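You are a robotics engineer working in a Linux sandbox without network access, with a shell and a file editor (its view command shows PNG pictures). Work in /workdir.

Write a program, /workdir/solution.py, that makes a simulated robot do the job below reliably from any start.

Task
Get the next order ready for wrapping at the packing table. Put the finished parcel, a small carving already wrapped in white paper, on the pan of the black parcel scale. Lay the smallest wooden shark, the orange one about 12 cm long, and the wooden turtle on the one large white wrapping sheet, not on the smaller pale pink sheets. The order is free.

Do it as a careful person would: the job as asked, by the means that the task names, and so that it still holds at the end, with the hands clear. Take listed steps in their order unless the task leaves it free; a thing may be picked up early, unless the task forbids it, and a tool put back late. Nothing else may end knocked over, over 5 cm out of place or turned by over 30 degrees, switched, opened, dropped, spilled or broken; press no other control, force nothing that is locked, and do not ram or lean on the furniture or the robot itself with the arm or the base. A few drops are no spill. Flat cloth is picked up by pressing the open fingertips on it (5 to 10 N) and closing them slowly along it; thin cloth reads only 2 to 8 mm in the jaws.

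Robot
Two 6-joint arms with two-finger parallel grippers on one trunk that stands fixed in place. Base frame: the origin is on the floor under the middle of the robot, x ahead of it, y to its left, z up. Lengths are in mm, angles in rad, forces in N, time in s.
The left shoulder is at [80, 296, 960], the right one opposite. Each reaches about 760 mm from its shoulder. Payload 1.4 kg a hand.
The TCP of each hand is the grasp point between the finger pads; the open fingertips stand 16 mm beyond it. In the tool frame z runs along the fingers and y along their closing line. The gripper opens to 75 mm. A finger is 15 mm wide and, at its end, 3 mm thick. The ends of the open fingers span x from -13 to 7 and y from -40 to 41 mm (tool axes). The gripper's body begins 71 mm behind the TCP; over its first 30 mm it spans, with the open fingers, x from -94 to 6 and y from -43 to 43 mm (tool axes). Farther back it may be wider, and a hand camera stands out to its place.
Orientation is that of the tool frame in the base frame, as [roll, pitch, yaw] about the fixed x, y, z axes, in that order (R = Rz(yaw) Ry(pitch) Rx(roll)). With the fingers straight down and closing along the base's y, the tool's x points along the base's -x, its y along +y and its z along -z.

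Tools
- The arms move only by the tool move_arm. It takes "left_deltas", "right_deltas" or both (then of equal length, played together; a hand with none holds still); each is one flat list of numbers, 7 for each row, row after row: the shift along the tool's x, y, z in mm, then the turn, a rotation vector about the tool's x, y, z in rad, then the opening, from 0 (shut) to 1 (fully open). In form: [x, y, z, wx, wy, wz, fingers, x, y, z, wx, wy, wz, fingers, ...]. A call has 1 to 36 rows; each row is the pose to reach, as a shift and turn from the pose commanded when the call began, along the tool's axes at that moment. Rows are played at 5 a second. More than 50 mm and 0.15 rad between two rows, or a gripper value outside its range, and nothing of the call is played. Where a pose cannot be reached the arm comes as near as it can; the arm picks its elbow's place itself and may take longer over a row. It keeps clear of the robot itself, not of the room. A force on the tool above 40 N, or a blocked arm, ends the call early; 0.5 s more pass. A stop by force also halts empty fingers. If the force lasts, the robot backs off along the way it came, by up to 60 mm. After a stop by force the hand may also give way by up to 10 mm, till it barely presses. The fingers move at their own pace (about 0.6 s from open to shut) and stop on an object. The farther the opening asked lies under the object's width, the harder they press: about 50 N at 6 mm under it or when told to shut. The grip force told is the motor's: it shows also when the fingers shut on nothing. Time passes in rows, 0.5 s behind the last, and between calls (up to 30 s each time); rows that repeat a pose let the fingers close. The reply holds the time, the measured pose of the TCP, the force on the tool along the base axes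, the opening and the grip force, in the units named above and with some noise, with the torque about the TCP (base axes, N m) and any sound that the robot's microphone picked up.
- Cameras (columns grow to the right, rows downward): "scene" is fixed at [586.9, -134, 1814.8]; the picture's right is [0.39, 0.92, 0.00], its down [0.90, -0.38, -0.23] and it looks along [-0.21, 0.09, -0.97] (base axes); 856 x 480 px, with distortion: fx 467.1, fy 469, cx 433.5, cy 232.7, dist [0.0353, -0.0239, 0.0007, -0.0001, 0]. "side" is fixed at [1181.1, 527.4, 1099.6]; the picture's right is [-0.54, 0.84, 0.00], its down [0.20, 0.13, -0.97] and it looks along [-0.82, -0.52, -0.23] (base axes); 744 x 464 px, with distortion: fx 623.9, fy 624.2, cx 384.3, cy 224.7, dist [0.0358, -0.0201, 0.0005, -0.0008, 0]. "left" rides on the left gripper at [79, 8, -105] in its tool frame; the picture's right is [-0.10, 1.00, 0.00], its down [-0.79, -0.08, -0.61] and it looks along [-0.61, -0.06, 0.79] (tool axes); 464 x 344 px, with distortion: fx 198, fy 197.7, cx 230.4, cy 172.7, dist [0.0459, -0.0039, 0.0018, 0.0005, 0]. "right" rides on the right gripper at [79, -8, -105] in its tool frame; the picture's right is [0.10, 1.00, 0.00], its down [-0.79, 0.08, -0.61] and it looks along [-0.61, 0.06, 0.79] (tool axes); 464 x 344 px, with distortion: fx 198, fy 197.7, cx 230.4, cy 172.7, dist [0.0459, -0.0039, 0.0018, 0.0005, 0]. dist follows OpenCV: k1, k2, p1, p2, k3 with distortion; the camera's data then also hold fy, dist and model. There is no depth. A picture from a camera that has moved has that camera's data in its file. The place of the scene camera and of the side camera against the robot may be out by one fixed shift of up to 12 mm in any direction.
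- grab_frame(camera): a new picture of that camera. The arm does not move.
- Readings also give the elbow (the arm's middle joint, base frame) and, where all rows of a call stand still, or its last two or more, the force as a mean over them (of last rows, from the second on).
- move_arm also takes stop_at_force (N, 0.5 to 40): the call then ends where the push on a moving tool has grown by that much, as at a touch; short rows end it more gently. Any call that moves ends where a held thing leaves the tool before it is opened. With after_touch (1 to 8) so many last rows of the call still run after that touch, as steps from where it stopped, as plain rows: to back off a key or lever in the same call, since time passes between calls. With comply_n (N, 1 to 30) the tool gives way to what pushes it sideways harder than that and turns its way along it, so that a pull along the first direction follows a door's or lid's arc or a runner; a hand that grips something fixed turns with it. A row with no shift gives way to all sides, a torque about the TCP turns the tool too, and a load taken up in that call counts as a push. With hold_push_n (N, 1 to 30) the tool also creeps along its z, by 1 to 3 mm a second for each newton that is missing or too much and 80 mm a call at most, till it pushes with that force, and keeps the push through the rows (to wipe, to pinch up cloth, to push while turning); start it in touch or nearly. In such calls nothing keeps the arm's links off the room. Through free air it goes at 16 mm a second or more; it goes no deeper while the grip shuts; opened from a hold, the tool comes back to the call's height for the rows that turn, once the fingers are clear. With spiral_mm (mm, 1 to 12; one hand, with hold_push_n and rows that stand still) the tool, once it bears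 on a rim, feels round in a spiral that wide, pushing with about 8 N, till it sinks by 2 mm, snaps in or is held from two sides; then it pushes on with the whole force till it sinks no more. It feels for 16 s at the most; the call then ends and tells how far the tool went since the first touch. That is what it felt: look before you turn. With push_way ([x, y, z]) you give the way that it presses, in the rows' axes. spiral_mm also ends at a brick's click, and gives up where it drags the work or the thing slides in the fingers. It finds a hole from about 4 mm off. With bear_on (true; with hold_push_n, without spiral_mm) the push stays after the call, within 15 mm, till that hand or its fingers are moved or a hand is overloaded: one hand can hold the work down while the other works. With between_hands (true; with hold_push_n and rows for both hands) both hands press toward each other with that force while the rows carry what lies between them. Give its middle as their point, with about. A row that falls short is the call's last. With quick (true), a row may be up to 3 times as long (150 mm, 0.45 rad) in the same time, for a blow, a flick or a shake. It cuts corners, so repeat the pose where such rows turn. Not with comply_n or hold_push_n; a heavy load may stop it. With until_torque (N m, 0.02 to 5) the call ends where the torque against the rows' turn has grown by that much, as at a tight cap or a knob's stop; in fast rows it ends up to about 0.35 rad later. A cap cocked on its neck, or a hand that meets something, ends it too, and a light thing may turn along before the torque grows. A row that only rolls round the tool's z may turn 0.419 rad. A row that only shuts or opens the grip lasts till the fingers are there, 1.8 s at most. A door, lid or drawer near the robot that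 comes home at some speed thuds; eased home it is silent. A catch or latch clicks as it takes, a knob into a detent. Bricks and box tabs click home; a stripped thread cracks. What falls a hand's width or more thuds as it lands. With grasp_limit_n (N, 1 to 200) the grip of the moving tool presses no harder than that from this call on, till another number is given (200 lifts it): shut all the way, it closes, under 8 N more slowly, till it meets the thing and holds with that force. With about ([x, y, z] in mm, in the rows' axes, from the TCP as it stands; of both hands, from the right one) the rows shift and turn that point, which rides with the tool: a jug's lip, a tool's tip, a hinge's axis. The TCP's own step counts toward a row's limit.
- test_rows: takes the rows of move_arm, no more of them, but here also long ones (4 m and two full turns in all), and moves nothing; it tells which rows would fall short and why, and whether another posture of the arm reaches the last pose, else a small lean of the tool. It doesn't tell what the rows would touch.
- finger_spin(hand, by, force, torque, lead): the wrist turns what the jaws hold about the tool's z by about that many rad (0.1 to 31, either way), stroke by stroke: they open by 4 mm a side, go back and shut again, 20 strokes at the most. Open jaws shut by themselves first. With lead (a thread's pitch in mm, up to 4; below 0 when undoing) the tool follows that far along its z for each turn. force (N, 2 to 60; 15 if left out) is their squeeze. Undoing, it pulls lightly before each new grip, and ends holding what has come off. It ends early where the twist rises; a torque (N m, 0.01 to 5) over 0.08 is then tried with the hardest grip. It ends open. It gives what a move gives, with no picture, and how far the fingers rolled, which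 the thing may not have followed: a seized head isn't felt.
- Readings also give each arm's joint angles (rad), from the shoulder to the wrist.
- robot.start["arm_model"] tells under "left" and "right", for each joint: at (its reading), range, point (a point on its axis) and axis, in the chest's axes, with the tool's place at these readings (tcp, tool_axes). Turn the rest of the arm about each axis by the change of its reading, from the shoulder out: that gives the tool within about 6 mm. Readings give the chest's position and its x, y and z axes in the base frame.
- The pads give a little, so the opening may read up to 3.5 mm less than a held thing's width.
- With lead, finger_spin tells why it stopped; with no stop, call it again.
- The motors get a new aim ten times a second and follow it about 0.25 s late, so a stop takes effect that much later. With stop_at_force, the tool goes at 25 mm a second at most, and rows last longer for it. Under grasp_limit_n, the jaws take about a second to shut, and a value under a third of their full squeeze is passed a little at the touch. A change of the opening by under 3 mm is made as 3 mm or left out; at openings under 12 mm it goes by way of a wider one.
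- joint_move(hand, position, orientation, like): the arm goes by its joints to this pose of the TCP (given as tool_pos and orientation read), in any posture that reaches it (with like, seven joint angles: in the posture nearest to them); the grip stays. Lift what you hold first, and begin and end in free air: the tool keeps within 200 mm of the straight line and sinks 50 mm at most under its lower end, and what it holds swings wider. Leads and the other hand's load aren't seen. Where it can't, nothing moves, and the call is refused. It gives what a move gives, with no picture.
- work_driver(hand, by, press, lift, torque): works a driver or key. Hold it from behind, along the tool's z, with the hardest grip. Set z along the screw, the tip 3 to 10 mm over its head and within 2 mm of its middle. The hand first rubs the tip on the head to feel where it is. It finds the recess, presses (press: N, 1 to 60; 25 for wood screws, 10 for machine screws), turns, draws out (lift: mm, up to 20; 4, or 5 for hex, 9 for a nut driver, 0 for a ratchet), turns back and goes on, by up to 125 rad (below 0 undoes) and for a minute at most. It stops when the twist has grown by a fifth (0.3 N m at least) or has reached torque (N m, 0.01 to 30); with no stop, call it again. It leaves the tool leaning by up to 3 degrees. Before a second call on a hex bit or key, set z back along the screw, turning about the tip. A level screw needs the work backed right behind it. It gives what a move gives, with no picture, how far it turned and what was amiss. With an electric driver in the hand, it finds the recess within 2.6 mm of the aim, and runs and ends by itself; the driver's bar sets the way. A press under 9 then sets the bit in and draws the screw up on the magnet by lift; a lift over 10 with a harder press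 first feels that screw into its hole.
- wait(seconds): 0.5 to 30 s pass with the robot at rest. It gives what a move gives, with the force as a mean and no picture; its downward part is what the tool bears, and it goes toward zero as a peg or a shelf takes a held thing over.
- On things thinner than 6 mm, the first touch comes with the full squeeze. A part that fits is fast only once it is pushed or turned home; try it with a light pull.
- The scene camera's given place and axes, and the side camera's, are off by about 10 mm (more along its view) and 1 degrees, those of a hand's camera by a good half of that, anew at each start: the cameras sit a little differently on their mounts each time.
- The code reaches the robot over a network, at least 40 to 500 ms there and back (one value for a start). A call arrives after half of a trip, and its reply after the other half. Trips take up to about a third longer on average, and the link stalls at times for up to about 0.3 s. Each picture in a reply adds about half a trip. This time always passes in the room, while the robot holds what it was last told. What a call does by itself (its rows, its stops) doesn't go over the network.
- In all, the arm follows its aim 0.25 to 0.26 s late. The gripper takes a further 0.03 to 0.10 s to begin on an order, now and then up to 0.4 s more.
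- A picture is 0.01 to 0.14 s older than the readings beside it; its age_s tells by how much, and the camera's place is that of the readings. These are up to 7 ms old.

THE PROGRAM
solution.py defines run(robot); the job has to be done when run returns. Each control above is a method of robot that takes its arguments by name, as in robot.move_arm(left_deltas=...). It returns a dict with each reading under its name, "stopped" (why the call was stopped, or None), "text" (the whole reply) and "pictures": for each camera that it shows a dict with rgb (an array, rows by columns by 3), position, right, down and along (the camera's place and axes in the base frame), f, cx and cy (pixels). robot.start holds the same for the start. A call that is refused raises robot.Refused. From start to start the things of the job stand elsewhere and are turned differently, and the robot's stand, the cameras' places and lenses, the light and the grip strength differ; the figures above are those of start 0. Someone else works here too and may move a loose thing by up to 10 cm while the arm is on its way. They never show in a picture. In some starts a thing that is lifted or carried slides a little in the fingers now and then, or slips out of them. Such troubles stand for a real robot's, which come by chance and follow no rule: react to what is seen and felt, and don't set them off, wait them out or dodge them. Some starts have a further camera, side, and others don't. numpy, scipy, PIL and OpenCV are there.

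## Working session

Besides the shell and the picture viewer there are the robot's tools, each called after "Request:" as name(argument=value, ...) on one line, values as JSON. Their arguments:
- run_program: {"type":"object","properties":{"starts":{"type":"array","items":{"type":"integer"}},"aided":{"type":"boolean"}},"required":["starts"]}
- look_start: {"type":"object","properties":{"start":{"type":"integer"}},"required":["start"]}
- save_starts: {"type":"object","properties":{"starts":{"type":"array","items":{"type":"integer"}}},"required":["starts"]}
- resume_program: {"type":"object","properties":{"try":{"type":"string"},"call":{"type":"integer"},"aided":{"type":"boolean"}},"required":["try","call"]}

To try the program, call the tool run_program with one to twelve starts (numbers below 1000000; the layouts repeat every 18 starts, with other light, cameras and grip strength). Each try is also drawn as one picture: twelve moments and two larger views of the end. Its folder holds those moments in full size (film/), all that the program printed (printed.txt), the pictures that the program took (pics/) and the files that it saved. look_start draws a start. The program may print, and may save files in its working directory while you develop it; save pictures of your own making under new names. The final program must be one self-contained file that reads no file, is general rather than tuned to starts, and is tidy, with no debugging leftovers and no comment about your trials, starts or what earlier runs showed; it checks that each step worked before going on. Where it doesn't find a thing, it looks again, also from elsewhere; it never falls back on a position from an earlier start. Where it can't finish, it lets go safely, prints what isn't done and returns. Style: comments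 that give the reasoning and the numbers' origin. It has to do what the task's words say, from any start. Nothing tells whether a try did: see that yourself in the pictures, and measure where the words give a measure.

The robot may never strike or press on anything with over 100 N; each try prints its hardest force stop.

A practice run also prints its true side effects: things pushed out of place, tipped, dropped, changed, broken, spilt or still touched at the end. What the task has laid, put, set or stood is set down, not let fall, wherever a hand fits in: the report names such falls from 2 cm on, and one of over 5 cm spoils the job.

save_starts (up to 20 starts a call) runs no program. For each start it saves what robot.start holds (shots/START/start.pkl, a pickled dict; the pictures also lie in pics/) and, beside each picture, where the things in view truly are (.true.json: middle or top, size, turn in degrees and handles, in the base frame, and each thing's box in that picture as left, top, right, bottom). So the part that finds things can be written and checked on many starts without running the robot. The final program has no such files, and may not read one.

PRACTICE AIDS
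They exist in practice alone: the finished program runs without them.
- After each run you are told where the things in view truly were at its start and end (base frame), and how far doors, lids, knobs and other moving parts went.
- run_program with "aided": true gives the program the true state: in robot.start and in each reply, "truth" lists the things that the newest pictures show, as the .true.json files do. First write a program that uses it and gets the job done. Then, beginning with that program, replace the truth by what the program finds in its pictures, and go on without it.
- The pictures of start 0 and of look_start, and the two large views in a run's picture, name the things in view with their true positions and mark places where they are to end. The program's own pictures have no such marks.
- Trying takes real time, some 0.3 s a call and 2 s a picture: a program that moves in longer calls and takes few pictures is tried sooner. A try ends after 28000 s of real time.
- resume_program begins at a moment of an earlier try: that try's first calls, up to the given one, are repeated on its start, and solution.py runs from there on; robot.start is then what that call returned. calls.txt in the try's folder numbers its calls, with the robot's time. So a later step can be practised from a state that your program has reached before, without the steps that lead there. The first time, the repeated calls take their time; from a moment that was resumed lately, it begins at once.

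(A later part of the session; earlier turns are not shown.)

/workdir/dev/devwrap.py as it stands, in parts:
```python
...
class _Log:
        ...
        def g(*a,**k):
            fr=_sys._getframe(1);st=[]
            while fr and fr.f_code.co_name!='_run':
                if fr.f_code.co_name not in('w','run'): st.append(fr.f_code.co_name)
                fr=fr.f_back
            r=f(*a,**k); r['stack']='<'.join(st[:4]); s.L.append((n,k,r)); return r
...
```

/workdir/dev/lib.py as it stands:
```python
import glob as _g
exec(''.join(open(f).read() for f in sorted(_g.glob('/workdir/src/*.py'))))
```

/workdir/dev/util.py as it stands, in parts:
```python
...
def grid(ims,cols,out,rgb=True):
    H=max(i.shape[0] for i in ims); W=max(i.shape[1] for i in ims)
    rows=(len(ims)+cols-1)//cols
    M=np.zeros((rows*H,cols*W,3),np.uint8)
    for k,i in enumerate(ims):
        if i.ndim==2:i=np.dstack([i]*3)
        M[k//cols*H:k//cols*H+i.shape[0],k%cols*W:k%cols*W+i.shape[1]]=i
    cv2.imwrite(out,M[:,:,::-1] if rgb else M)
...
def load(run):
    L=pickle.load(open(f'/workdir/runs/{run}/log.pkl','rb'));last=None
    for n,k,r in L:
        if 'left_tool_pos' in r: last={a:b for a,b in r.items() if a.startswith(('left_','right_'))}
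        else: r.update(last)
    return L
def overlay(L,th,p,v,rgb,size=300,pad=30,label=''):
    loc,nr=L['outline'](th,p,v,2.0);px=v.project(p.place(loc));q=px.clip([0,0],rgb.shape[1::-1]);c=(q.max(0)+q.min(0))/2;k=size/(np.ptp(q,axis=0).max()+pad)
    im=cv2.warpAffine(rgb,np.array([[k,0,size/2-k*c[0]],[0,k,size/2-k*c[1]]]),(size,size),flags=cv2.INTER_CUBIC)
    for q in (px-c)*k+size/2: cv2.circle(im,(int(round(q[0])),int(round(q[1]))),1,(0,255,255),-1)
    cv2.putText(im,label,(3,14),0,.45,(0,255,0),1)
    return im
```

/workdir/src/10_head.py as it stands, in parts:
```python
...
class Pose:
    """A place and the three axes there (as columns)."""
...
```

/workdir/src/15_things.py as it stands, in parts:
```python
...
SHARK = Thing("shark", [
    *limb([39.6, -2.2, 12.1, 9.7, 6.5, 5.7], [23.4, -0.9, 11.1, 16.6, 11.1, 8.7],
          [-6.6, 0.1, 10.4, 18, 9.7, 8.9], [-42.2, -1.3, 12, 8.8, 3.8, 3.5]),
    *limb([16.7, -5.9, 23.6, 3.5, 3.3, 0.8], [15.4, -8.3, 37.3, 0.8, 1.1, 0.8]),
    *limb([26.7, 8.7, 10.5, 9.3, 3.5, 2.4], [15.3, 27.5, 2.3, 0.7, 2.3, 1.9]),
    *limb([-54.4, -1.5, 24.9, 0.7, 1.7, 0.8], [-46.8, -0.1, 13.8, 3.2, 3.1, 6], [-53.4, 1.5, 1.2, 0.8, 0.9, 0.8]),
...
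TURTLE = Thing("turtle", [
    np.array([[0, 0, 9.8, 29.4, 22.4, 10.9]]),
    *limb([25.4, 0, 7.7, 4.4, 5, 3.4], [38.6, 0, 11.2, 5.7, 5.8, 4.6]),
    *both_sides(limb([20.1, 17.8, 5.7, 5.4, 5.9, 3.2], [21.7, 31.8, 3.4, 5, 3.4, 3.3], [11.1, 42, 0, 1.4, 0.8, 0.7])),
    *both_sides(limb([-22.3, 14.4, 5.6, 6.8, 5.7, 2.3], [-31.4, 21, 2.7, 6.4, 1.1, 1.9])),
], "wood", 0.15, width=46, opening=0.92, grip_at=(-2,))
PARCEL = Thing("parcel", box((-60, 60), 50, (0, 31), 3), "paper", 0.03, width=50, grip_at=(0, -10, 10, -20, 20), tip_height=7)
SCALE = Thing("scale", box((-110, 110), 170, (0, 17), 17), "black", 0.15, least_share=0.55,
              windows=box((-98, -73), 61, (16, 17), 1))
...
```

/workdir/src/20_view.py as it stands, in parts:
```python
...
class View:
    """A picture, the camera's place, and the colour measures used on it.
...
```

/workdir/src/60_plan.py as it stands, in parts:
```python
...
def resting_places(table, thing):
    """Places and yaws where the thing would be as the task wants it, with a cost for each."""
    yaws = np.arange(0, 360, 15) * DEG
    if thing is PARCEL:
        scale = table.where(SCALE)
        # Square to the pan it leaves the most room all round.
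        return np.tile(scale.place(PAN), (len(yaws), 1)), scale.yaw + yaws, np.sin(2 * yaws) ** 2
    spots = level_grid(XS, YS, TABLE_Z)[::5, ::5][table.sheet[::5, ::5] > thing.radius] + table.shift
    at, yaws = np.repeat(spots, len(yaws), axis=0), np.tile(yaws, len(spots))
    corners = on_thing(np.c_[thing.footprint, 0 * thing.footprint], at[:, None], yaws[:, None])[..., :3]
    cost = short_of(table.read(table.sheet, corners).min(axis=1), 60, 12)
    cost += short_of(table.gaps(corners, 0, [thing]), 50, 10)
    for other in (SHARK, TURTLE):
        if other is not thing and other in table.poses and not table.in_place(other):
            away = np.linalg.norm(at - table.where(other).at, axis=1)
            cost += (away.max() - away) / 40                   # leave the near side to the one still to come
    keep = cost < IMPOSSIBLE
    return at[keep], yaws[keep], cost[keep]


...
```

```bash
    if isinstance(x,(list,tuple)): return [_plain(y) for y in x]
    if isinstance(x,(Arm,)): return x.side
    if isinstance(x,(View,Table)): return None
    return x
def _note(*a): _LOG[0].N.append((len(_LOG[0].L)-1,*_plain(a)))
def _wrap(name,after,owner=None):
    f=getattr(owner,name) if owner else globals()[name]
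    def w(*a,**k):
        r=f(*a,**k); after(r,*a,**k); return r
    if owner: setattr(owner,name,w)
    else: globals()[name]=w
_wrap('refine',lambda r,th,p,v,*a:_note('refine',th,r[0],r[1],v.camera))
_wrap('sight',lambda r,s,th,e,rad,*a,**k:_note('sight',s,th,e,r,s.slant.copy(),s.reading,s.eye),Arm)
_wrap('move',lambda r,s,g,*a,**k:_note('move',s,s.unwound(g),s.stance),Arm)
_wrap('choose_grip',lambda r,a,t,th,*x:_note('grip',a,th,r))
_wrap('choose_way',lambda r,a,t,s,g,*x,**k:_note('way',a,s,g,r))
_wrap('survey',lambda r,s,*a:_note('survey',[(t,s.table.where(t)) for t in s.table.poses],s.table.shift),Job)
_run0=run
def _run(robot):
    _LOG[0]=_Log(robot);t=_time.time()
    try: _run0(_LOG[0])
    finally:
        _pk.dump(_LOG[0].L,open('log.pkl','wb'));_pk.dump(_LOG[0].N,open('notes.pkl','wb'))
def run(robot): _run(robot)
E
cat > build.sh <<'E'
#!/bin/bash
cd /workdir
if [ "$1" = dev ]; then cat src/*.py dev/devwrap.py > solution.py; else cat src/*.py > solution.py; fi
python -c "import ast;ast.parse(open('/workdir/solution.py').read())" && wc -l solution.py
E
chmod +x build.sh; ./build.sh dev
cat > dev/t14.py <<'E'
from util import *
from lib import *
import time,sys,types
for s in map(int,sys.argv[1:]):
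    d,T=shot(s);t0=time.time();tb=Table(View(d['pictures']['scene']),np.zeros(3),SCENE_DOUBT);t1=time.time()
    rb=types.SimpleNamespace(start=d);arms=[Arm(rb,'left'),Arm(rb,'right')]
    tb.shift=np.r_[T['parcel scale']['centre'][:2]-tb.poses[SCALE].at[:2],0]
    if tb.sheet is None or True:
        c=np.array(T['white wrapping sheet']['centre'][:2])-[565,49]
        tb.sheet=depth_in(hull_of(tb.cells(np.c_[np.array([(414,248),(448,-174),(685,-157),(717,270)])+c,np.zeros(4)])))
    ct=T.get('large sealed carton')
    wy=YS[np.argwhere(tb.obstacles['carton'][0]>0)[:,1].max()]+tb.shift[1];wx=XS[np.argwhere(tb.obstacles['carton'][0]>0)[:,0].min()]+tb.shift[0]
    print(s,'%.1fs'%(t1-t0),'wall',round(wy-(ct['centre'][1]+155)),round(wx-(ct['centre'][0]-240)),end=' ')
    for th in ORDER:
        if th not in tb.poses: print(th.name,'missing',end=' | ');continue
        c,g,a=min([(*choose_grip(a,tb,th),a) for a in arms],key=lambda p:p[0])
        if g is None: print(th.name,'NO GRIP',end=' | ');continue
        pc,st=choose_place(a,tb,th,g,resting_places(tb,th));p=tb.where(th);gs=a.unwound(on_thing(g,p.at,p.yaw))
        print(th.name[0],a.side[0],'%.0f/%.0f'%(c-pc,pc),'x%d t%d l%d r%d'%(round(g[0]),*np.round(np.degrees([wrap(g[3],np.pi),g[4],g[5]]))),'->',st[:2].round().astype(int),round(np.degrees(st[3])),end=' | ')
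        tb.enter(th,Pose.lying(*(pose_of(st)@pose_of(g).inverse()).at[:2],st[3]-g[3]))
    print('%.1fs'%(time.time()-t1))
E
cd dev; python t14.py $(seq 0 17)
```

```text
1038 solution.py
0 4.4s wall -2 -28 p r 2/0 x7 t0 l30 r0 -> [ 447 -293] -92 | s l 2/2 x-7 t0 l30 r0 -> [519 -45] -60 | t l 0/0 x-2 t0 l0 r0 -> [522 112] -120 | 0.8s
1 4.5s wall 3 -28 p r 2/0 x-7 t0 l30 r0 -> [ 390 -300] -1 | s l 1/2 x0 t0 l-10 r0 -> [460 -43] 75 | t l 0/0 x-2 t0 l0 r0 -> [474 107] 15 | 1.0s
2 4.4s wall 14 -37 p r 4/0 x-18 t0 l35 r0 -> [ 379 -300] 0 | s l 2/2 x2 t0 l25 r0 -> [487 -67] -45 | t l 0/0 x-2 t0 l0 r0 -> [473  80] -105 | 0.9s
3 4.5s wall 8 -37 p r 2/0 x7 t0 l30 r0 -> [ 447 -293] -90 | s l 3/1 x4 t0 l35 r0 -> [531 -72] -30 | t l 2/0 x1 t0 l20 r0 -> [519 152] -30 | 0.8s
4 4.4s wall 7 -29 p r 1/0 x3 t0 l15 r0 -> [ 397 -297] -91 | s l 1/2 x-4 t0 l-10 r0 -> [461 -45] 75 | t l 0/0 x-2 t0 l0 r0 -> [473 101] 15 | 0.9s
5 4.4s wall 10 -26 p r 6/0 x21 t0 l35 r5 -> [ 426 -252] -2 | s l 2/2 x2 t0 l25 r0 -> [529  -3] -45 | t l 1/0 x-2 t0 l0 r0 -> [529 128] -120 | 0.8s
6 4.4s wall 12 -43 p r 1/0 x-3 t0 l15 r0 -> [ 394 -300] 0 | s l 0/3 x-3 t0 l-5 r0 -> [461 -34] 75 | t l 0/0 x-2 t0 l0 r0 -> [474 113] 0 | 0.9s
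7 4.5s wall 5 -37 p r 4/0 x-8 t0 l35 r0 -> [ 439 -300] -1 | s l 2/2 x3 t0 l30 r0 -> [518 -51] -45 | t l 1/0 x-5 t0 l20 r0 -> [518 116] -60 | 0.8s
8 4.4s wall 15 -34 p r 9/0 x22 t0 l40 r5 -> [ 425 -302] 0 | s l 2/2 x-7 t0 l30 r0 -> [513 -52] -60 | t l 1/0 x-2 t0 l0 r0 -> [516 150] 75 | 0.8s
9 4.4s wall 11 -33 p r 6/0 x-21 t0 l35 r-5 -> [ 426 -298] 0 | s l 2/3 x2 t0 l25 r0 -> [523  -7] -45 | t l 3/0 x4 t0 l35 r0 -> [524 131] -90 | 0.7s
10 4.4s wall 12 -41 p r 3/0 x-4 t0 l15 r5 -> [ 393 -301] 0 | s l 1/2 x-5 t0 l20 r0 -> [452 -62] -75 | t l 1/0 x-2 t0 l0 r0 -> [468 111] 75 | 0.9s
11 4.4s wall 13 -37 p r 2/0 x-7 t0 l30 r0 -> [ 440 -300] 0 | s l 3/1 x4 t0 l35 r0 -> [531 -76] -30 | t l 1/0 x0 t0 l10 r0 -> [520 131] -105 | 0.8s
12 4.5s wall 9 -20 p r 1/0 x4 t0 l20 r0 -> [ 397 -296] -92 | s l 1/2 x-6 t0 l25 r0 -> [485 -59] -45 | t l 0/0 x-2 t0 l0 r0 -> [474  69] 60 | 0.9s
13 4.3s wall 6 -36 p r 5/0 x-11 t0 l35 r5 -> [ 436 -302] 0 | s l 2/2 x-7 t0 l30 r0 -> [518 -42] -60 | t l 1/0 x-2 t0 l0 r0 -> [521 115] 75 | 0.7s
14 4.3s wall 3 -31 p r 2/0 x-7 t0 l30 r0 -> [ 390 -300] -1 | s l 0/2 x0 t0 l-10 r0 -> [463 -43] 75 | t l 1/0 x-2 t0 l0 r0 -> [477  91] 30 | 0.8s
15 4.3s wall 4 -27 p r 3/0 x0 t0 l0 r-5 -> [ 397 -299] -1 | s l 1/2 x-4 t0 l-15 r0 -> [469 -50] 75 | t l 1/0 x-2 t0 l0 r0 -> [468 124] 75 | 0.8s
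16 4.3s wall 6 -30 p r 1/0 x-3 t0 l15 r0 -> [ 394 -300] -1 | s l 0/2 x0 t0 l-15 r0 -> [468 -49] 75 | t l 0/0 x-2 t0 l0 r0 -> [467 117] -60 | 0.9s
17 4.4s wall 16 -33 p r 3/0 x-17 t0 l30 r0 -> [ 430 -300] 0 | s l 5/3 x-6 t0 l20 r5 -> [498   0] -75 | t l 0/0 x-2 t0 l0 r0 -> [530 127] 90 | 0.7s
```

```bash
cd /workdir; sed -i 's|(away.max() - away) / 40 |(away.max() - away) / 60 |' src/60_plan.py; ./build.sh dev
```

```text
1038 solution.py
```

Request:
run_program(starts=[0,2,9], aided=true)

```text
start 0: the program crashed; ended at 46 s after 29 calls; force stops 0; side effects: shark orange is still touched; picture: runs/006_start0/film.png
truly, at the start (base frame, mm): carving wrapped in paper middle [634.0, -265.0, 766.0], turned 22.0 degrees; parcel scale pan top [447.0, -300.0, 767.0], turned -90.0 degrees; wooden orange shark carving middle [451.0, 328.0, 768.0], turned 2.0 degrees; white wrapping sheet middle [565.0, 49.0, 750.0], its own corners [[414.0, 248.0, 750.0], [448.0, -174.0, 750.0], [685.0, -157.0, 750.0], [717.0, 270.0, 751.0]], 100% lying open; wooden turtle carving middle [448.0, 418.0, 762.0], turned 173.0 degrees; parcel scale tare button middle [343.0, -355.0, 764.0], slid to -0.0 (shut 0.0, open 2.0); parcel scale middle [430.0, -300.0, 757.0], turned -90.0 degrees; wooden pale shark carving middle [652.0, 352.0, 781.0], turned 18.0 degrees; wooden humpback whale carving middle [666.0, 329.0, 769.0], turned 19.0 degrees; large sealed carton middle [656.0, -597.0, 885.0], turned -86.0 degrees; wooden dark shark carving middle [675.0, 387.0, 764.0], turned 7.0 degrees
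truly, at the end (base frame, mm): carving wrapped in paper middle [634.0, -265.0, 766.0], turned 22.0 degrees; parcel scale pan top [447.0, -300.0, 767.0], turned -90.0 degrees; wooden orange shark carving middle [450.0, 331.0, 768.0], turned 5.0 degrees; white wrapping sheet middle [565.0, 49.0, 750.0], its own corners [[414.0, 248.0, 750.0], [448.0, -174.0, 750.0], [685.0, -157.0, 750.0], [717.0, 270.0, 751.0]], 100% lying open; wooden turtle carving middle [448.0, 418.0, 762.0], turned 173.0 degrees; wooden pale shark carving middle [652.0, 352.0, 781.0], turned 18.0 degrees; wooden humpback whale carving middle [666.0, 329.0, 769.0], turned 19.0 degrees; wooden dark shark carving middle [675.0, 387.0, 764.0], turned 7.0 degrees; parcel scale tare button middle [343.0, -355.0, 764.0], slid to -0.0 (shut 0.0, open 2.0); parcel scale middle [430.0, -300.0, 757.0], turned -90.0 degrees; pale pink wrapping sheet middle [834.0, 412.0, 753.0], its own corners [[762.0, 531.0, 750.0], [754.0, 302.0, 767.0], [907.0, 293.0, 750.0], [916.0, 524.0, 750.0]], 100% lying open
truly, parts that move: parcel scale tare button slides from 0 (shut) to 2 (open) mm: -0 at the start, -0 to -0 on the way, -0 at the end; tall table carton front long flap turns from 0 (shut) to 110 (open) degrees: -0 at the start, -0 to -0 on the way, -0 at the end; tall table carton first short flap turns from 0 (shut) to 110 (open) degrees: -0 at the start, -0 to -0 on the way, -0 at the end; tall table carton back long flap turns from 0 (shut) to 110 (open) degrees: -0 at the start, -0 to -0 on the way, -0 at the end; tall table carton second short flap turns from 0 (shut) to 110 (open) degrees: -0 at the start, -0 to -0 on the way, -0 at the end; flat table carton second short flap turns from 0 (shut) to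 110 (open) degrees: -0 at the start, -0 to -0 on the way, -0 at the end; flat table carton front long flap turns from 0 (shut) to 110 (open) degrees: -0 at the start, -0 to -0 on the way, -0 at the end
parcel: it is no longer where it was
miss shark [0.3 3.3 1.5]
Traceback (most recent call last):
  File "solution.py", line 1038, in run
    def run(robot): _run(robot)
                    ~~~~^^^^^^^
  File "solution.py", line 1035, in _run
    try: _run0(_LOG[0])
         ~~~~~^^^^^^^^^
  File "solution.py", line 987, in run
    job.put_in_place(thing)
    ~~~~~~~~~~~~~~~~^^^^^^^
  File "solution.py", line 960, in put_in_place
    self.carry(arm, thing, self.take(arm, thing, grip))
    ~~~~~~~~~~^^^^^^^^^^^^^^^^^^^^^^^^^^^^^^^^^^^^^^^^^
  File "solution.py", line 929, in carry
    way_cost, corner = choose_way(arm, table, above, over, balls, [thing], over_table=True)
                       ~~~~~~~~~~^^^^^^^^^^^^^^^^^^^^^^^^^^^^^^^^^^^^^^^^^^^^^^^^^^^^^^^^^^
  File "solution.py", line 1023, in w
    r=f(*a,**k); after(r,*a,**k); return r
  File "solution.py", line 804, in choose_way
    cost += np.minimum(short_of(table.read(table.top, ways), 70, 0), 100)
                                ~~~~~~~~~~^^^^^^^^^^^^^^^^^
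  File "solution.py", line 462, in read
    cells = self.cells(points)
  File "solution.py", line 458, in cells
    return ((points - self.shift)[..., :2] - [XS[0], YS[0]]) / CELL
             ~~~~~~~^~~~~~~~~~~~
ValueError: operands could not be broadcast together with shapes (17,867,6) (3,)

start 2: the program crashed; ended at 60 s after 33 calls; force stops 0; side effects: shark orange is still touched; picture: runs/006_start2/film.png
truly, at the start (base frame, mm): carving wrapped in paper middle [610.0, -335.0, 766.0], turned 151.0 degrees; parcel scale pan top [397.0, -300.0, 767.0], turned -90.0 degrees; wooden orange shark carving middle [402.0, 343.0, 768.0], turned 119.0 degrees; white wrapping sheet middle [515.0, 49.0, 750.0], its own corners [[364.0, 248.0, 750.0], [398.0, -174.0, 750.0], [635.0, -157.0, 750.0], [667.0, 270.0, 751.0]], 100% lying open; wooden turtle carving middle [370.0, 485.0, 762.0], turned -169.0 degrees; parcel scale tare button middle [293.0, -355.0, 764.0], slid to -0.0 (shut 0.0, open 2.0); parcel scale middle [380.0, -300.0, 757.0], turned -90.0 degrees; large sealed carton middle [606.0, -597.0, 885.0], turned -86.0 degrees; wooden pale shark carving middle [602.0, 352.0, 781.0], turned 18.0 degrees; wooden humpback whale carving middle [616.0, 329.0, 769.0], turned 19.0 degrees
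truly, at the end (base frame, mm): carving wrapped in paper middle [579.0, -284.0, 766.0], turned 149.0 degrees; parcel scale pan top [397.0, -300.0, 767.0], turned -90.0 degrees; wooden orange shark carving middle [401.0, 343.0, 768.0], turned 121.0 degrees; white wrapping sheet middle [515.0, 49.0, 750.0], its own corners [[364.0, 248.0, 750.0], [398.0, -174.0, 750.0], [635.0, -157.0, 750.0], [667.0, 270.0, 751.0]], 100% lying open; wooden turtle carving middle [370.0, 485.0, 762.0], turned -169.0 degrees; wooden pale shark carving middle [602.0, 352.0, 781.0], turned 18.0 degrees; wooden humpback whale carving middle [616.0, 329.0, 769.0], turned 19.0 degrees; wooden dark shark carving middle [625.0, 387.0, 764.0], turned 7.0 degrees; parcel scale tare button middle [293.0, -355.0, 764.0], slid to -0.0 (shut 0.0, open 2.0); parcel scale middle [380.0, -300.0, 757.0], turned -90.0 degrees; pale pink wrapping sheet middle [784.0, 412.0, 753.0], its own corners [[712.0, 531.0, 750.0], [704.0, 302.0, 767.0], [857.0, 294.0, 750.0], [866.0, 524.0, 750.0]], 100% lying open; large sealed carton middle [606.0, -597.0, 885.0], turned -86.0 degrees; pale pink wrapping sheet middle [846.0, 411.0, 764.0], its own corners [[781.0, 535.0, 764.0], [755.0, 307.0, 776.0], [912.0, 288.0, 781.0], [937.0, 515.0, 750.0]], 100% lying open
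truly, parts that move: parcel scale tare button slides from 0 (shut) to 2 (open) mm: -0 at the start, -0 to -0 on the way, -0 at the end; tall table carton front long flap turns from 0 (shut) to 110 (open) degrees: -0 at the start, -0 to -0 on the way, -0 at the end; tall table carton second short flap turns from 0 (shut) to 110 (open) degrees: -0 at the start, -0 to -0 on the way, -0 at the end; tall table carton first short flap turns from 0 (shut) to 110 (open) degrees: -0 at the start, -0 to -0 on the way, -0 at the end; tall table carton back long flap turns from 0 (shut) to 110 (open) degrees: -0 at the start, -0 to -0 on the way, -0 at the end; flat table carton front long flap turns from 0 (shut) to 110 (open) degrees: -0 at the start, -0 to -0 on the way, -0 at the end
parcel: it is no longer where it was
miss shark [ 0.  -0.  -0.6]
Traceback (most recent call last):
  File "solution.py", line 1038, in run
    def run(robot): _run(robot)
                    ~~~~^^^^^^^
  File "solution.py", line 1035, in _run
    try: _run0(_LOG[0])
         ~~~~~^^^^^^^^^
  File "solution.py", line 987, in run
    job.put_in_place(thing)
    ~~~~~~~~~~~~~~~~^^^^^^^
  File "solution.py", line 960, in put_in_place
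    self.carry(arm, thing, self.take(arm, thing, grip))
    ~~~~~~~~~~^^^^^^^^^^^^^^^^^^^^^^^^^^^^^^^^^^^^^^^^^
  File "solution.py", line 929, in carry
    way_cost, corner = choose_way(arm, table, above, over, balls, [thing], over_table=True)
                       ~~~~~~~~~~^^^^^^^^^^^^^^^^^^^^^^^^^^^^^^^^^^^^^^^^^^^^^^^^^^^^^^^^^^
  File "solution.py", line 1023, in w
    r=f(*a,**k); after(r,*a,**k); return r
  File "solution.py", line 804, in choose_way
    cost += np.minimum(short_of(table.read(table.top, ways), 70, 0), 100)
                                ~~~~~~~~~~^^^^^^^^^^^^^^^^^
  File "solution.py", line 462, in read
    cells = self.cells(points)
  File "solution.py", line 458, in cells
    return ((points - self.shift)[..., :2] - [XS[0], YS[0]]) / CELL
             ~~~~~~~^~~~~~~~~~~~
ValueError: operands could not be broadcast together with shapes (17,867,6) (3,)

start 9: the program crashed; ended at 29 s after 19 calls; force stops 0; side effects: wrapped carving is still touched; picture: runs/006_start9/film.png
truly, at the start (base frame, mm): carving wrapped in paper middle [622.0, -343.0, 766.0], turned -42.0 degrees; parcel scale pan top [447.0, -300.0, 767.0], turned -90.0 degrees; wooden orange shark carving middle [451.0, 410.0, 768.0], turned 132.0 degrees; white wrapping sheet middle [565.0, 49.0, 750.0], its own corners [[414.0, 248.0, 750.0], [448.0, -174.0, 750.0], [685.0, -157.0, 750.0], [717.0, 270.0, 751.0]], 100% lying open; wooden turtle carving middle [589.0, 513.0, 762.0], turned 166.0 degrees; parcel scale tare button middle [343.0, -355.0, 764.0], slid to -0.0 (shut 0.0, open 2.0); parcel scale middle [430.0, -300.0, 757.0], turned -90.0 degrees; large sealed carton middle [656.0, -597.0, 885.0], turned -86.0 degrees
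truly, at the end (base frame, mm): carving wrapped in paper middle [623.0, -342.0, 766.0], turned -43.0 degrees; parcel scale pan top [447.0, -300.0, 767.0], turned -90.0 degrees; wooden orange shark carving middle [451.0, 410.0, 768.0], turned 132.0 degrees; white wrapping sheet middle [565.0, 49.0, 750.0], its own corners [[414.0, 248.0, 750.0], [448.0, -174.0, 750.0], [685.0, -157.0, 750.0], [717.0, 270.0, 751.0]], 100% lying open; wooden turtle carving middle [589.0, 513.0, 762.0], turned 166.0 degrees; parcel scale middle [430.0, -300.0, 757.0], turned -90.0 degrees; parcel scale tare button middle [343.0, -355.0, 764.0], slid to -0.0 (shut 0.0, open 2.0); large sealed carton middle [656.0, -597.0, 885.0], turned -86.0 degrees; tall table carton front long flap middle [931.0, -361.0, 899.0], turned to -0.0 degrees (shut 0.0, open 110.0); tall table carton middle [959.0, -376.0, 821.0], turned -119.0 degrees; tall table carton second short flap middle [938.0, -416.0, 894.0], turned to -0.0 degrees (shut 0.0, open 110.0); tall table carton first short flap middle [980.0, -337.0, 894.0], turned to -0.0 degrees (shut 0.0, open 110.0); tall table carton back long flap middle [987.0, -392.0, 899.0], turned to -0.0 degrees (shut 0.0, open 110.0); dark red pen middle [973.0, -163.0, 757.0], turned -102.0 degrees; flat table carton second short flap middle [1025.0, -235.0, 818.0], turned to -0.0 degrees (shut 0.0, open 110.0); flat table carton front long flap middle [1015.0, -160.0, 823.0], turned to -0.0 degrees (shut 0.0, open 110.0)
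truly, parts that move: parcel scale tare button slides from 0 (shut) to 2 (open) mm: -0 at the start, -0 to -0 on the way, -0 at the end; tall table carton front long flap turns from 0 (shut) to 110 (open) degrees: -0 at the start, -0 to -0 on the way, -0 at the end; tall table carton second short flap turns from 0 (shut) to 110 (open) degrees: -0 at the start, -0 to -0 on the way, -0 at the end; tall table carton first short flap turns from 0 (shut) to 110 (open) degrees: -0 at the start, -0 to -0 on the way, -0 at the end; tall table carton back long flap turns from 0 (shut) to 110 (open) degrees: -0 at the start, -0 to -0 on the way, -0 at the end; flat table carton second short flap turns from 0 (shut) to 110 (open) degrees: -0 at the start, -0 to -0 on the way, -0 at the end; flat table carton front long flap turns from 0 (shut) to 110 (open) degrees: -0 at the start, -0 to -0 on the way, -0 at the end
miss parcel [ 1.1  0.6 -1.3]
Traceback (most recent call last):
  File "solution.py", line 1038, in run
    def run(robot): _run(robot)
                    ~~~~^^^^^^^
  File "solution.py", line 1035, in _run
    try: _run0(_LOG[0])
         ~~~~~^^^^^^^^^
  File "solution.py", line 987, in run
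    job.put_in_place(thing)
    ~~~~~~~~~~~~~~~~^^^^^^^
  File "solution.py", line 960, in put_in_place
    self.carry(arm, thing, self.take(arm, thing, grip))
    ~~~~~~~~~~^^^^^^^^^^^^^^^^^^^^^^^^^^^^^^^^^^^^^^^^^
  File "solution.py", line 929, in carry
    way_cost, corner = choose_way(arm, table, above, over, balls, [thing], over_table=True)
                       ~~~~~~~~~~^^^^^^^^^^^^^^^^^^^^^^^^^^^^^^^^^^^^^^^^^^^^^^^^^^^^^^^^^^
  File "solution.py", line 1023, in w
    r=f(*a,**k); after(r,*a,**k); return r
  File "solution.py", line 804, in choose_way
    cost += np.minimum(short_of(table.read(table.top, ways), 70, 0), 100)
                                ~~~~~~~~~~^^^^^^^^^^^^^^^^^
  File "solution.py", line 462, in read
    cells = self.cells(points)
  File "solution.py", line 458, in cells
    return ((points - self.shift)[..., :2] - [XS[0], YS[0]]) / CELL
             ~~~~~~~^~~~~~~~~~~~
ValueError: operands could not be broadcast together with shapes (17,867,6) (3,)
```

```bash
cd /workdir; sed -i 's|return ((points - self.shift)\[..., :2\] - \[XS\[0\], YS\[0\]\]) / CELL|return (points[..., :2] - self.shift[:2] - [XS[0], YS[0]]) / CELL|' src/40_table.py; grep -n "def cells" -A2 src/40_table.py
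cat > dev/show.py <<'E'
"""show.py out.png filter run... : best fit of every hand picture"""
import sys;sys.path.insert(0,'/workdir/dev')
from util import *
from lib import *
TH={t.name:t for t in (SHARK,TURTLE,PARCEL,SCALE)}
ims=[]
for run in sys.argv[3:]:
    L=pickle.load(open(f'/workdir/runs/{run}/log.pkl','rb'));N=pickle.load(open(f'/workdir/runs/{run}/notes.pkl','rb'))
    for i,(n,k,r) in enumerate(L):
        if n!='grab_frame' or k['camera']=='scene':continue
        F=[x for x in N if x[0]==i and x[1]=='refine' and x[2]!='fingers']
        if not F: continue
        f=max(F,key=lambda x:x[4])
        if sys.argv[2]!='all' and not(f[2] in sys.argv[2] or (sys.argv[2].startswith('<') and f[4]<float(sys.argv[2][1:]) and f[2]!='scale')):continue
        pic=r['pictures'][k['camera']];v=View(pic);v.camera=Pose(*f[5][1:]);p=Pose(*f[3][1:])
        ims.append(overlay(globals(),TH[f[2]],p,v,pic['rgb'],label=f'{run[4:]} #{i} {f[4]:.2f}'))
grid(ims[:30],6,sys.argv[1])
E
cat > dev/tell.py <<'E'
import sys;sys.path.insert(0,'/workdir/dev')
from util import *
np.set_printoptions(precision=1,suppress=True,linewidth=200)
NM={'shark':'wooden orange shark carving','turtle':'wooden turtle carving','parcel':'carving wrapped in paper','scale':'parcel scale'}
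run=sys.argv[1];what=sys.argv[2].split(',');lo,hi=(int(sys.argv[3]),int(sys.argv[4])) if len(sys.argv)>3 else (0,9999)
L=pickle.load(open(f'/workdir/runs/{run}/log.pkl','rb'));N=pickle.load(open(f'/workdir/runs/{run}/notes.pkl','rb'))
def deg(s): return np.r_[s[:3],np.degrees(s[3:])]
def yaw(p): return round(np.degrees(np.arctan2(p[2][1,0],p[2][0,0])),1)
for i,(n,k,r) in enumerate(L):
    if not lo<=i<=hi: continue
    if n=='move_arm' and 'calls' in what:
        s='left' if 'left_deltas' in k else 'right';d=k[s+'_deltas']
        print(i,r['clock'],s[0],r['stack'][5:],len(d)//7,np.array(r[s+'_tool_pos']),'F',np.array(r[s+'_wrist_force']),'w',r[s+'_grip_width'],r['stopped'] or '','REACH' if 'out of reach' in r['text'] else '')
    for x in N:
        if x[0]!=i or x[1] not in what: continue
        if x[1]=='sight':
            t=[t for t in r.get('truth',[]) if t['name']==NM[x[3]]]
            sh=max([y[4] for y in N if y[0]==i and y[1]=='refine' and y[2]==x[3]]);fs=[round(y[4],2) for y in N if y[0]==i and y[1]=='refine' and y[2]=='fingers']
            print(i,'sight',x[3],'exp',x[4][1],yaw(x[4]),'seen',*((x[5][1],yaw(x[5])) if x[5] else [None]),'%.2f'%sh,'slant',np.degrees(Rot.from_matrix(x[6]).as_rotvec())[:2],*fs,'true',*([t[0]['centre'][:2],t[0]['yaw']] if t else ''))
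        elif x[1]=='move': print(i,'   move',x[2][0],deg(x[3]),'err',deg(x[4]-x[3]))
        elif x[1]=='grip': print(i,'grip',x[2][0],x[3],round(x[4][0],1),None if x[4][1] is None else deg(x[4][1]))
        elif x[1]=='way': print(i,'way',x[2][0],deg(x[3]),deg(x[5][1]),deg(x[4]),round(x[5][0],1))
        elif x[1]=='survey': print(i,'survey',[(a,p[1].round().tolist(),yaw(p)) for a,p in x[2]],x[3])
E
python dev/show.py dev/a.png all 006_start0 006_start2 006_start9; for s in 0 2 9; do python dev/tell.py 006_start$s sight; done
```

```text
105:    def cells(self, points):
106-        return (points[..., :2] - self.shift[:2] - [XS[0], YS[0]]) / CELL
107-
8 sight scale exp [ 427.  -294.1  750. ] -1.5 seen [ 422.8 -301.   746.3] 0.2 0.68 slant [-0.7  3.1] 0.56 true [430.0, -300.0] -90.0
11 sight parcel exp [ 624.1 -269.9  750. ] 20.5 seen [ 663.7 -253.2  743.4] 22.0 0.92 slant [-3.  10.6] 0.61 true [634.0, -265.0] 22.0
13 sight parcel exp [ 663.7 -253.2  743.4] 22.0 seen [ 664.9 -253.9  740.2] 22.1 0.91 slant [-2.2 11. ] 0.61 true [634.0, -265.0] 22.0
15 sight parcel exp [ 664.9 -253.9  740.2] 22.1 seen None 0.16 slant [-2.2 11. ] 0.61 true [634.0, -265.0] 22.0
22 sight shark exp [450.6 332.7 750. ] 1.7 seen [450.7 325.5 751.3] 3.4 0.97 slant [-1.4  0.3] 0.71 true [451.0, 328.0] 2.0
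25 sight shark exp [450.7 325.5 751.3] 3.4 seen [450.  323.2 754.3] 3.3 0.95 slant [-2.  1.] true [451.0, 328.0] 2.0
28 sight shark exp [450.  323.2 754.3] 3.3 seen [448.1 320.2 752.3] 3.5 0.89 slant [ 1.  -0.3] true [451.0, 328.0] 2.0
8 sight scale exp [ 396.7 -306.5  750. ] 0.2 seen [ 372.2 -298.9  747.1] 0.7 0.66 slant [-0.   0.8] 0.56 true [380.0, -300.0] -90.0
11 sight parcel exp [ 594.6 -330.4  750. ] 151.8 seen [ 606.9 -329.9  736. ] 151.6 0.73 slant [-2.8 -2. ] 0.66 true [610.0, -335.0] 151.0
13 sight parcel exp [ 606.9 -329.9  736. ] 151.6 seen [ 611.3 -337.3  732.2] 152.1 0.80 slant [-2.3 -2.9] 0.63 true [610.0, -335.0] 151.0
16 sight parcel exp [ 611.3 -337.3  732.2] 152.1 seen None 0.44 slant [-2.3 -2.9] 0.54 true [579.0, -284.0] 149.0
23 sight shark exp [385.6 341.6 750. ] 120.3 seen [407.6 343.  754.2] 120.4 0.96 slant [ 0.9 -0. ] 0.65 true [402.0, 343.0] 119.0
25 sight shark exp [407.6 343.  754.2] 120.4 seen [406.2 343.6 753.5] 120.2 0.96 slant [ 0.7 -0.9] 0.68 true [402.0, 343.0] 119.0
28 sight shark exp [406.2 343.6 753.5] 120.2 seen [406.1 344.7 754.6] 120.1 0.97 slant [-0.  -1.7] true [402.0, 343.0] 119.0
32 sight shark exp [406.1 344.7 754.6] 120.1 seen [407.3 344.6 755.1] 119.9 0.89 slant [-1.3 -2.2] true [402.0, 343.0] 119.0
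7 sight scale exp [ 440.6 -291.5  750. ] -0.4 seen [ 425.7 -296.5  745.5] -1.2 0.70 slant [ 0.9 -2.7] 0.56 true [430.0, -300.0] -90.0
11 sight parcel exp [ 623.4 -342.8  750. ] -42.4 seen [ 629.9 -353.6  743.1] -42.6 0.97 slant [ 1.8 -2.4] 0.67 true [622.0, -343.0] -42.0
13 sight parcel exp [ 629.9 -353.6  743.1] -42.6 seen [ 630.5 -354.8  741.2] -42.8 1.00 slant [ 1.7 -2.8] 0.64 true [622.0, -343.0] -42.0
15 sight parcel exp [ 630.5 -354.8  741.2] -42.8 seen [ 629.9 -354.8  744.2] -42.7 0.99 slant [ 1.8 -3.4] 0.6 true [622.0, -343.0] -42.0
18 sight parcel exp [ 629.9 -354.8  744.2] -42.7 seen [ 629.3 -354.2  747.3] -43.2 0.86 slant [ 1.6 -3.1] 0.53 true [622.0, -343.0] -42.0
```

View /workdir/dev/a.png

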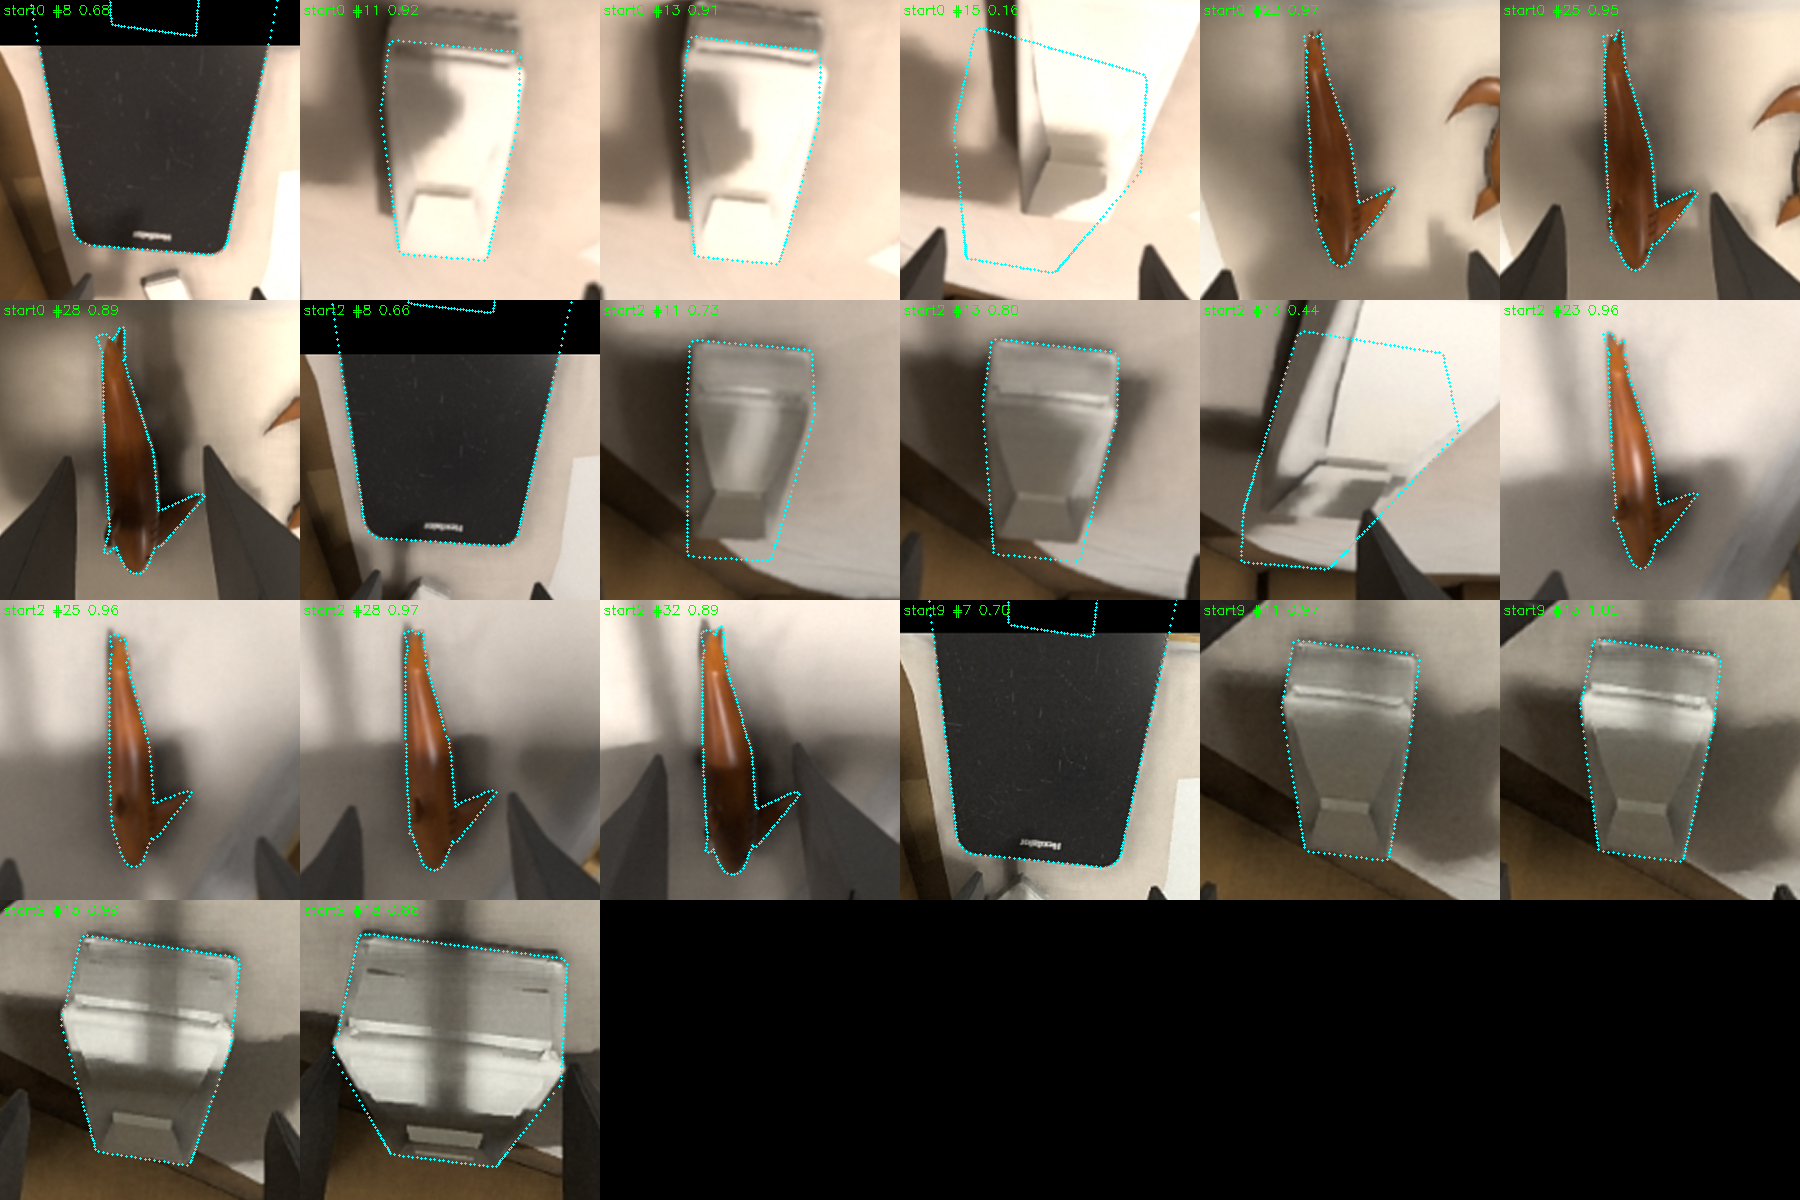

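```bash
cd /workdir/dev; cat > t15.py <<'E'
from util import *
from lib import *
P=[]
for run,idx in (('006_start0',[11]),('006_start2',[13]),('006_start9',[15]),('003_start13',[73]),('003_start5',[None]),('003_start0',[77])):
    L=pickle.load(open(f'../runs/{run}/log.pkl','rb'))
    for i in idx:
        if i is None: i=[j for j,x in enumerate(L) if x[2].get('tag')=='parcel mid'][0]
        P.append(L[i][2]['pictures']['right'])
ims=[[],[],[],[]]
for p in P:
    rgb=p['rgb'][:200,80:380];f=cv2.GaussianBlur(rgb.astype(np.float32),(0,0),1.)+4;r,g,b=cv2.split(np.log(f))
    ims[0].append(rgb)
    for k,m in((1,r-g),(2,g-b)):
        c=np.median(m[g>np.percentile(g,50)]);ims[k].append(np.clip(128+(m-c)*1500,0,255).astype(np.uint8))
    H=np.histogram2d((r-g).ravel(),g.ravel(),bins=(200,300),range=((-.05,.25),(3.2,5.6)))[0]
    ims[3].append(np.clip(np.log1p(H)*70,0,255).astype(np.uint8)[::-1])
grid(sum(ims,[]),6,'a.png')
E
python t15.py
```

```text
(no output)
```

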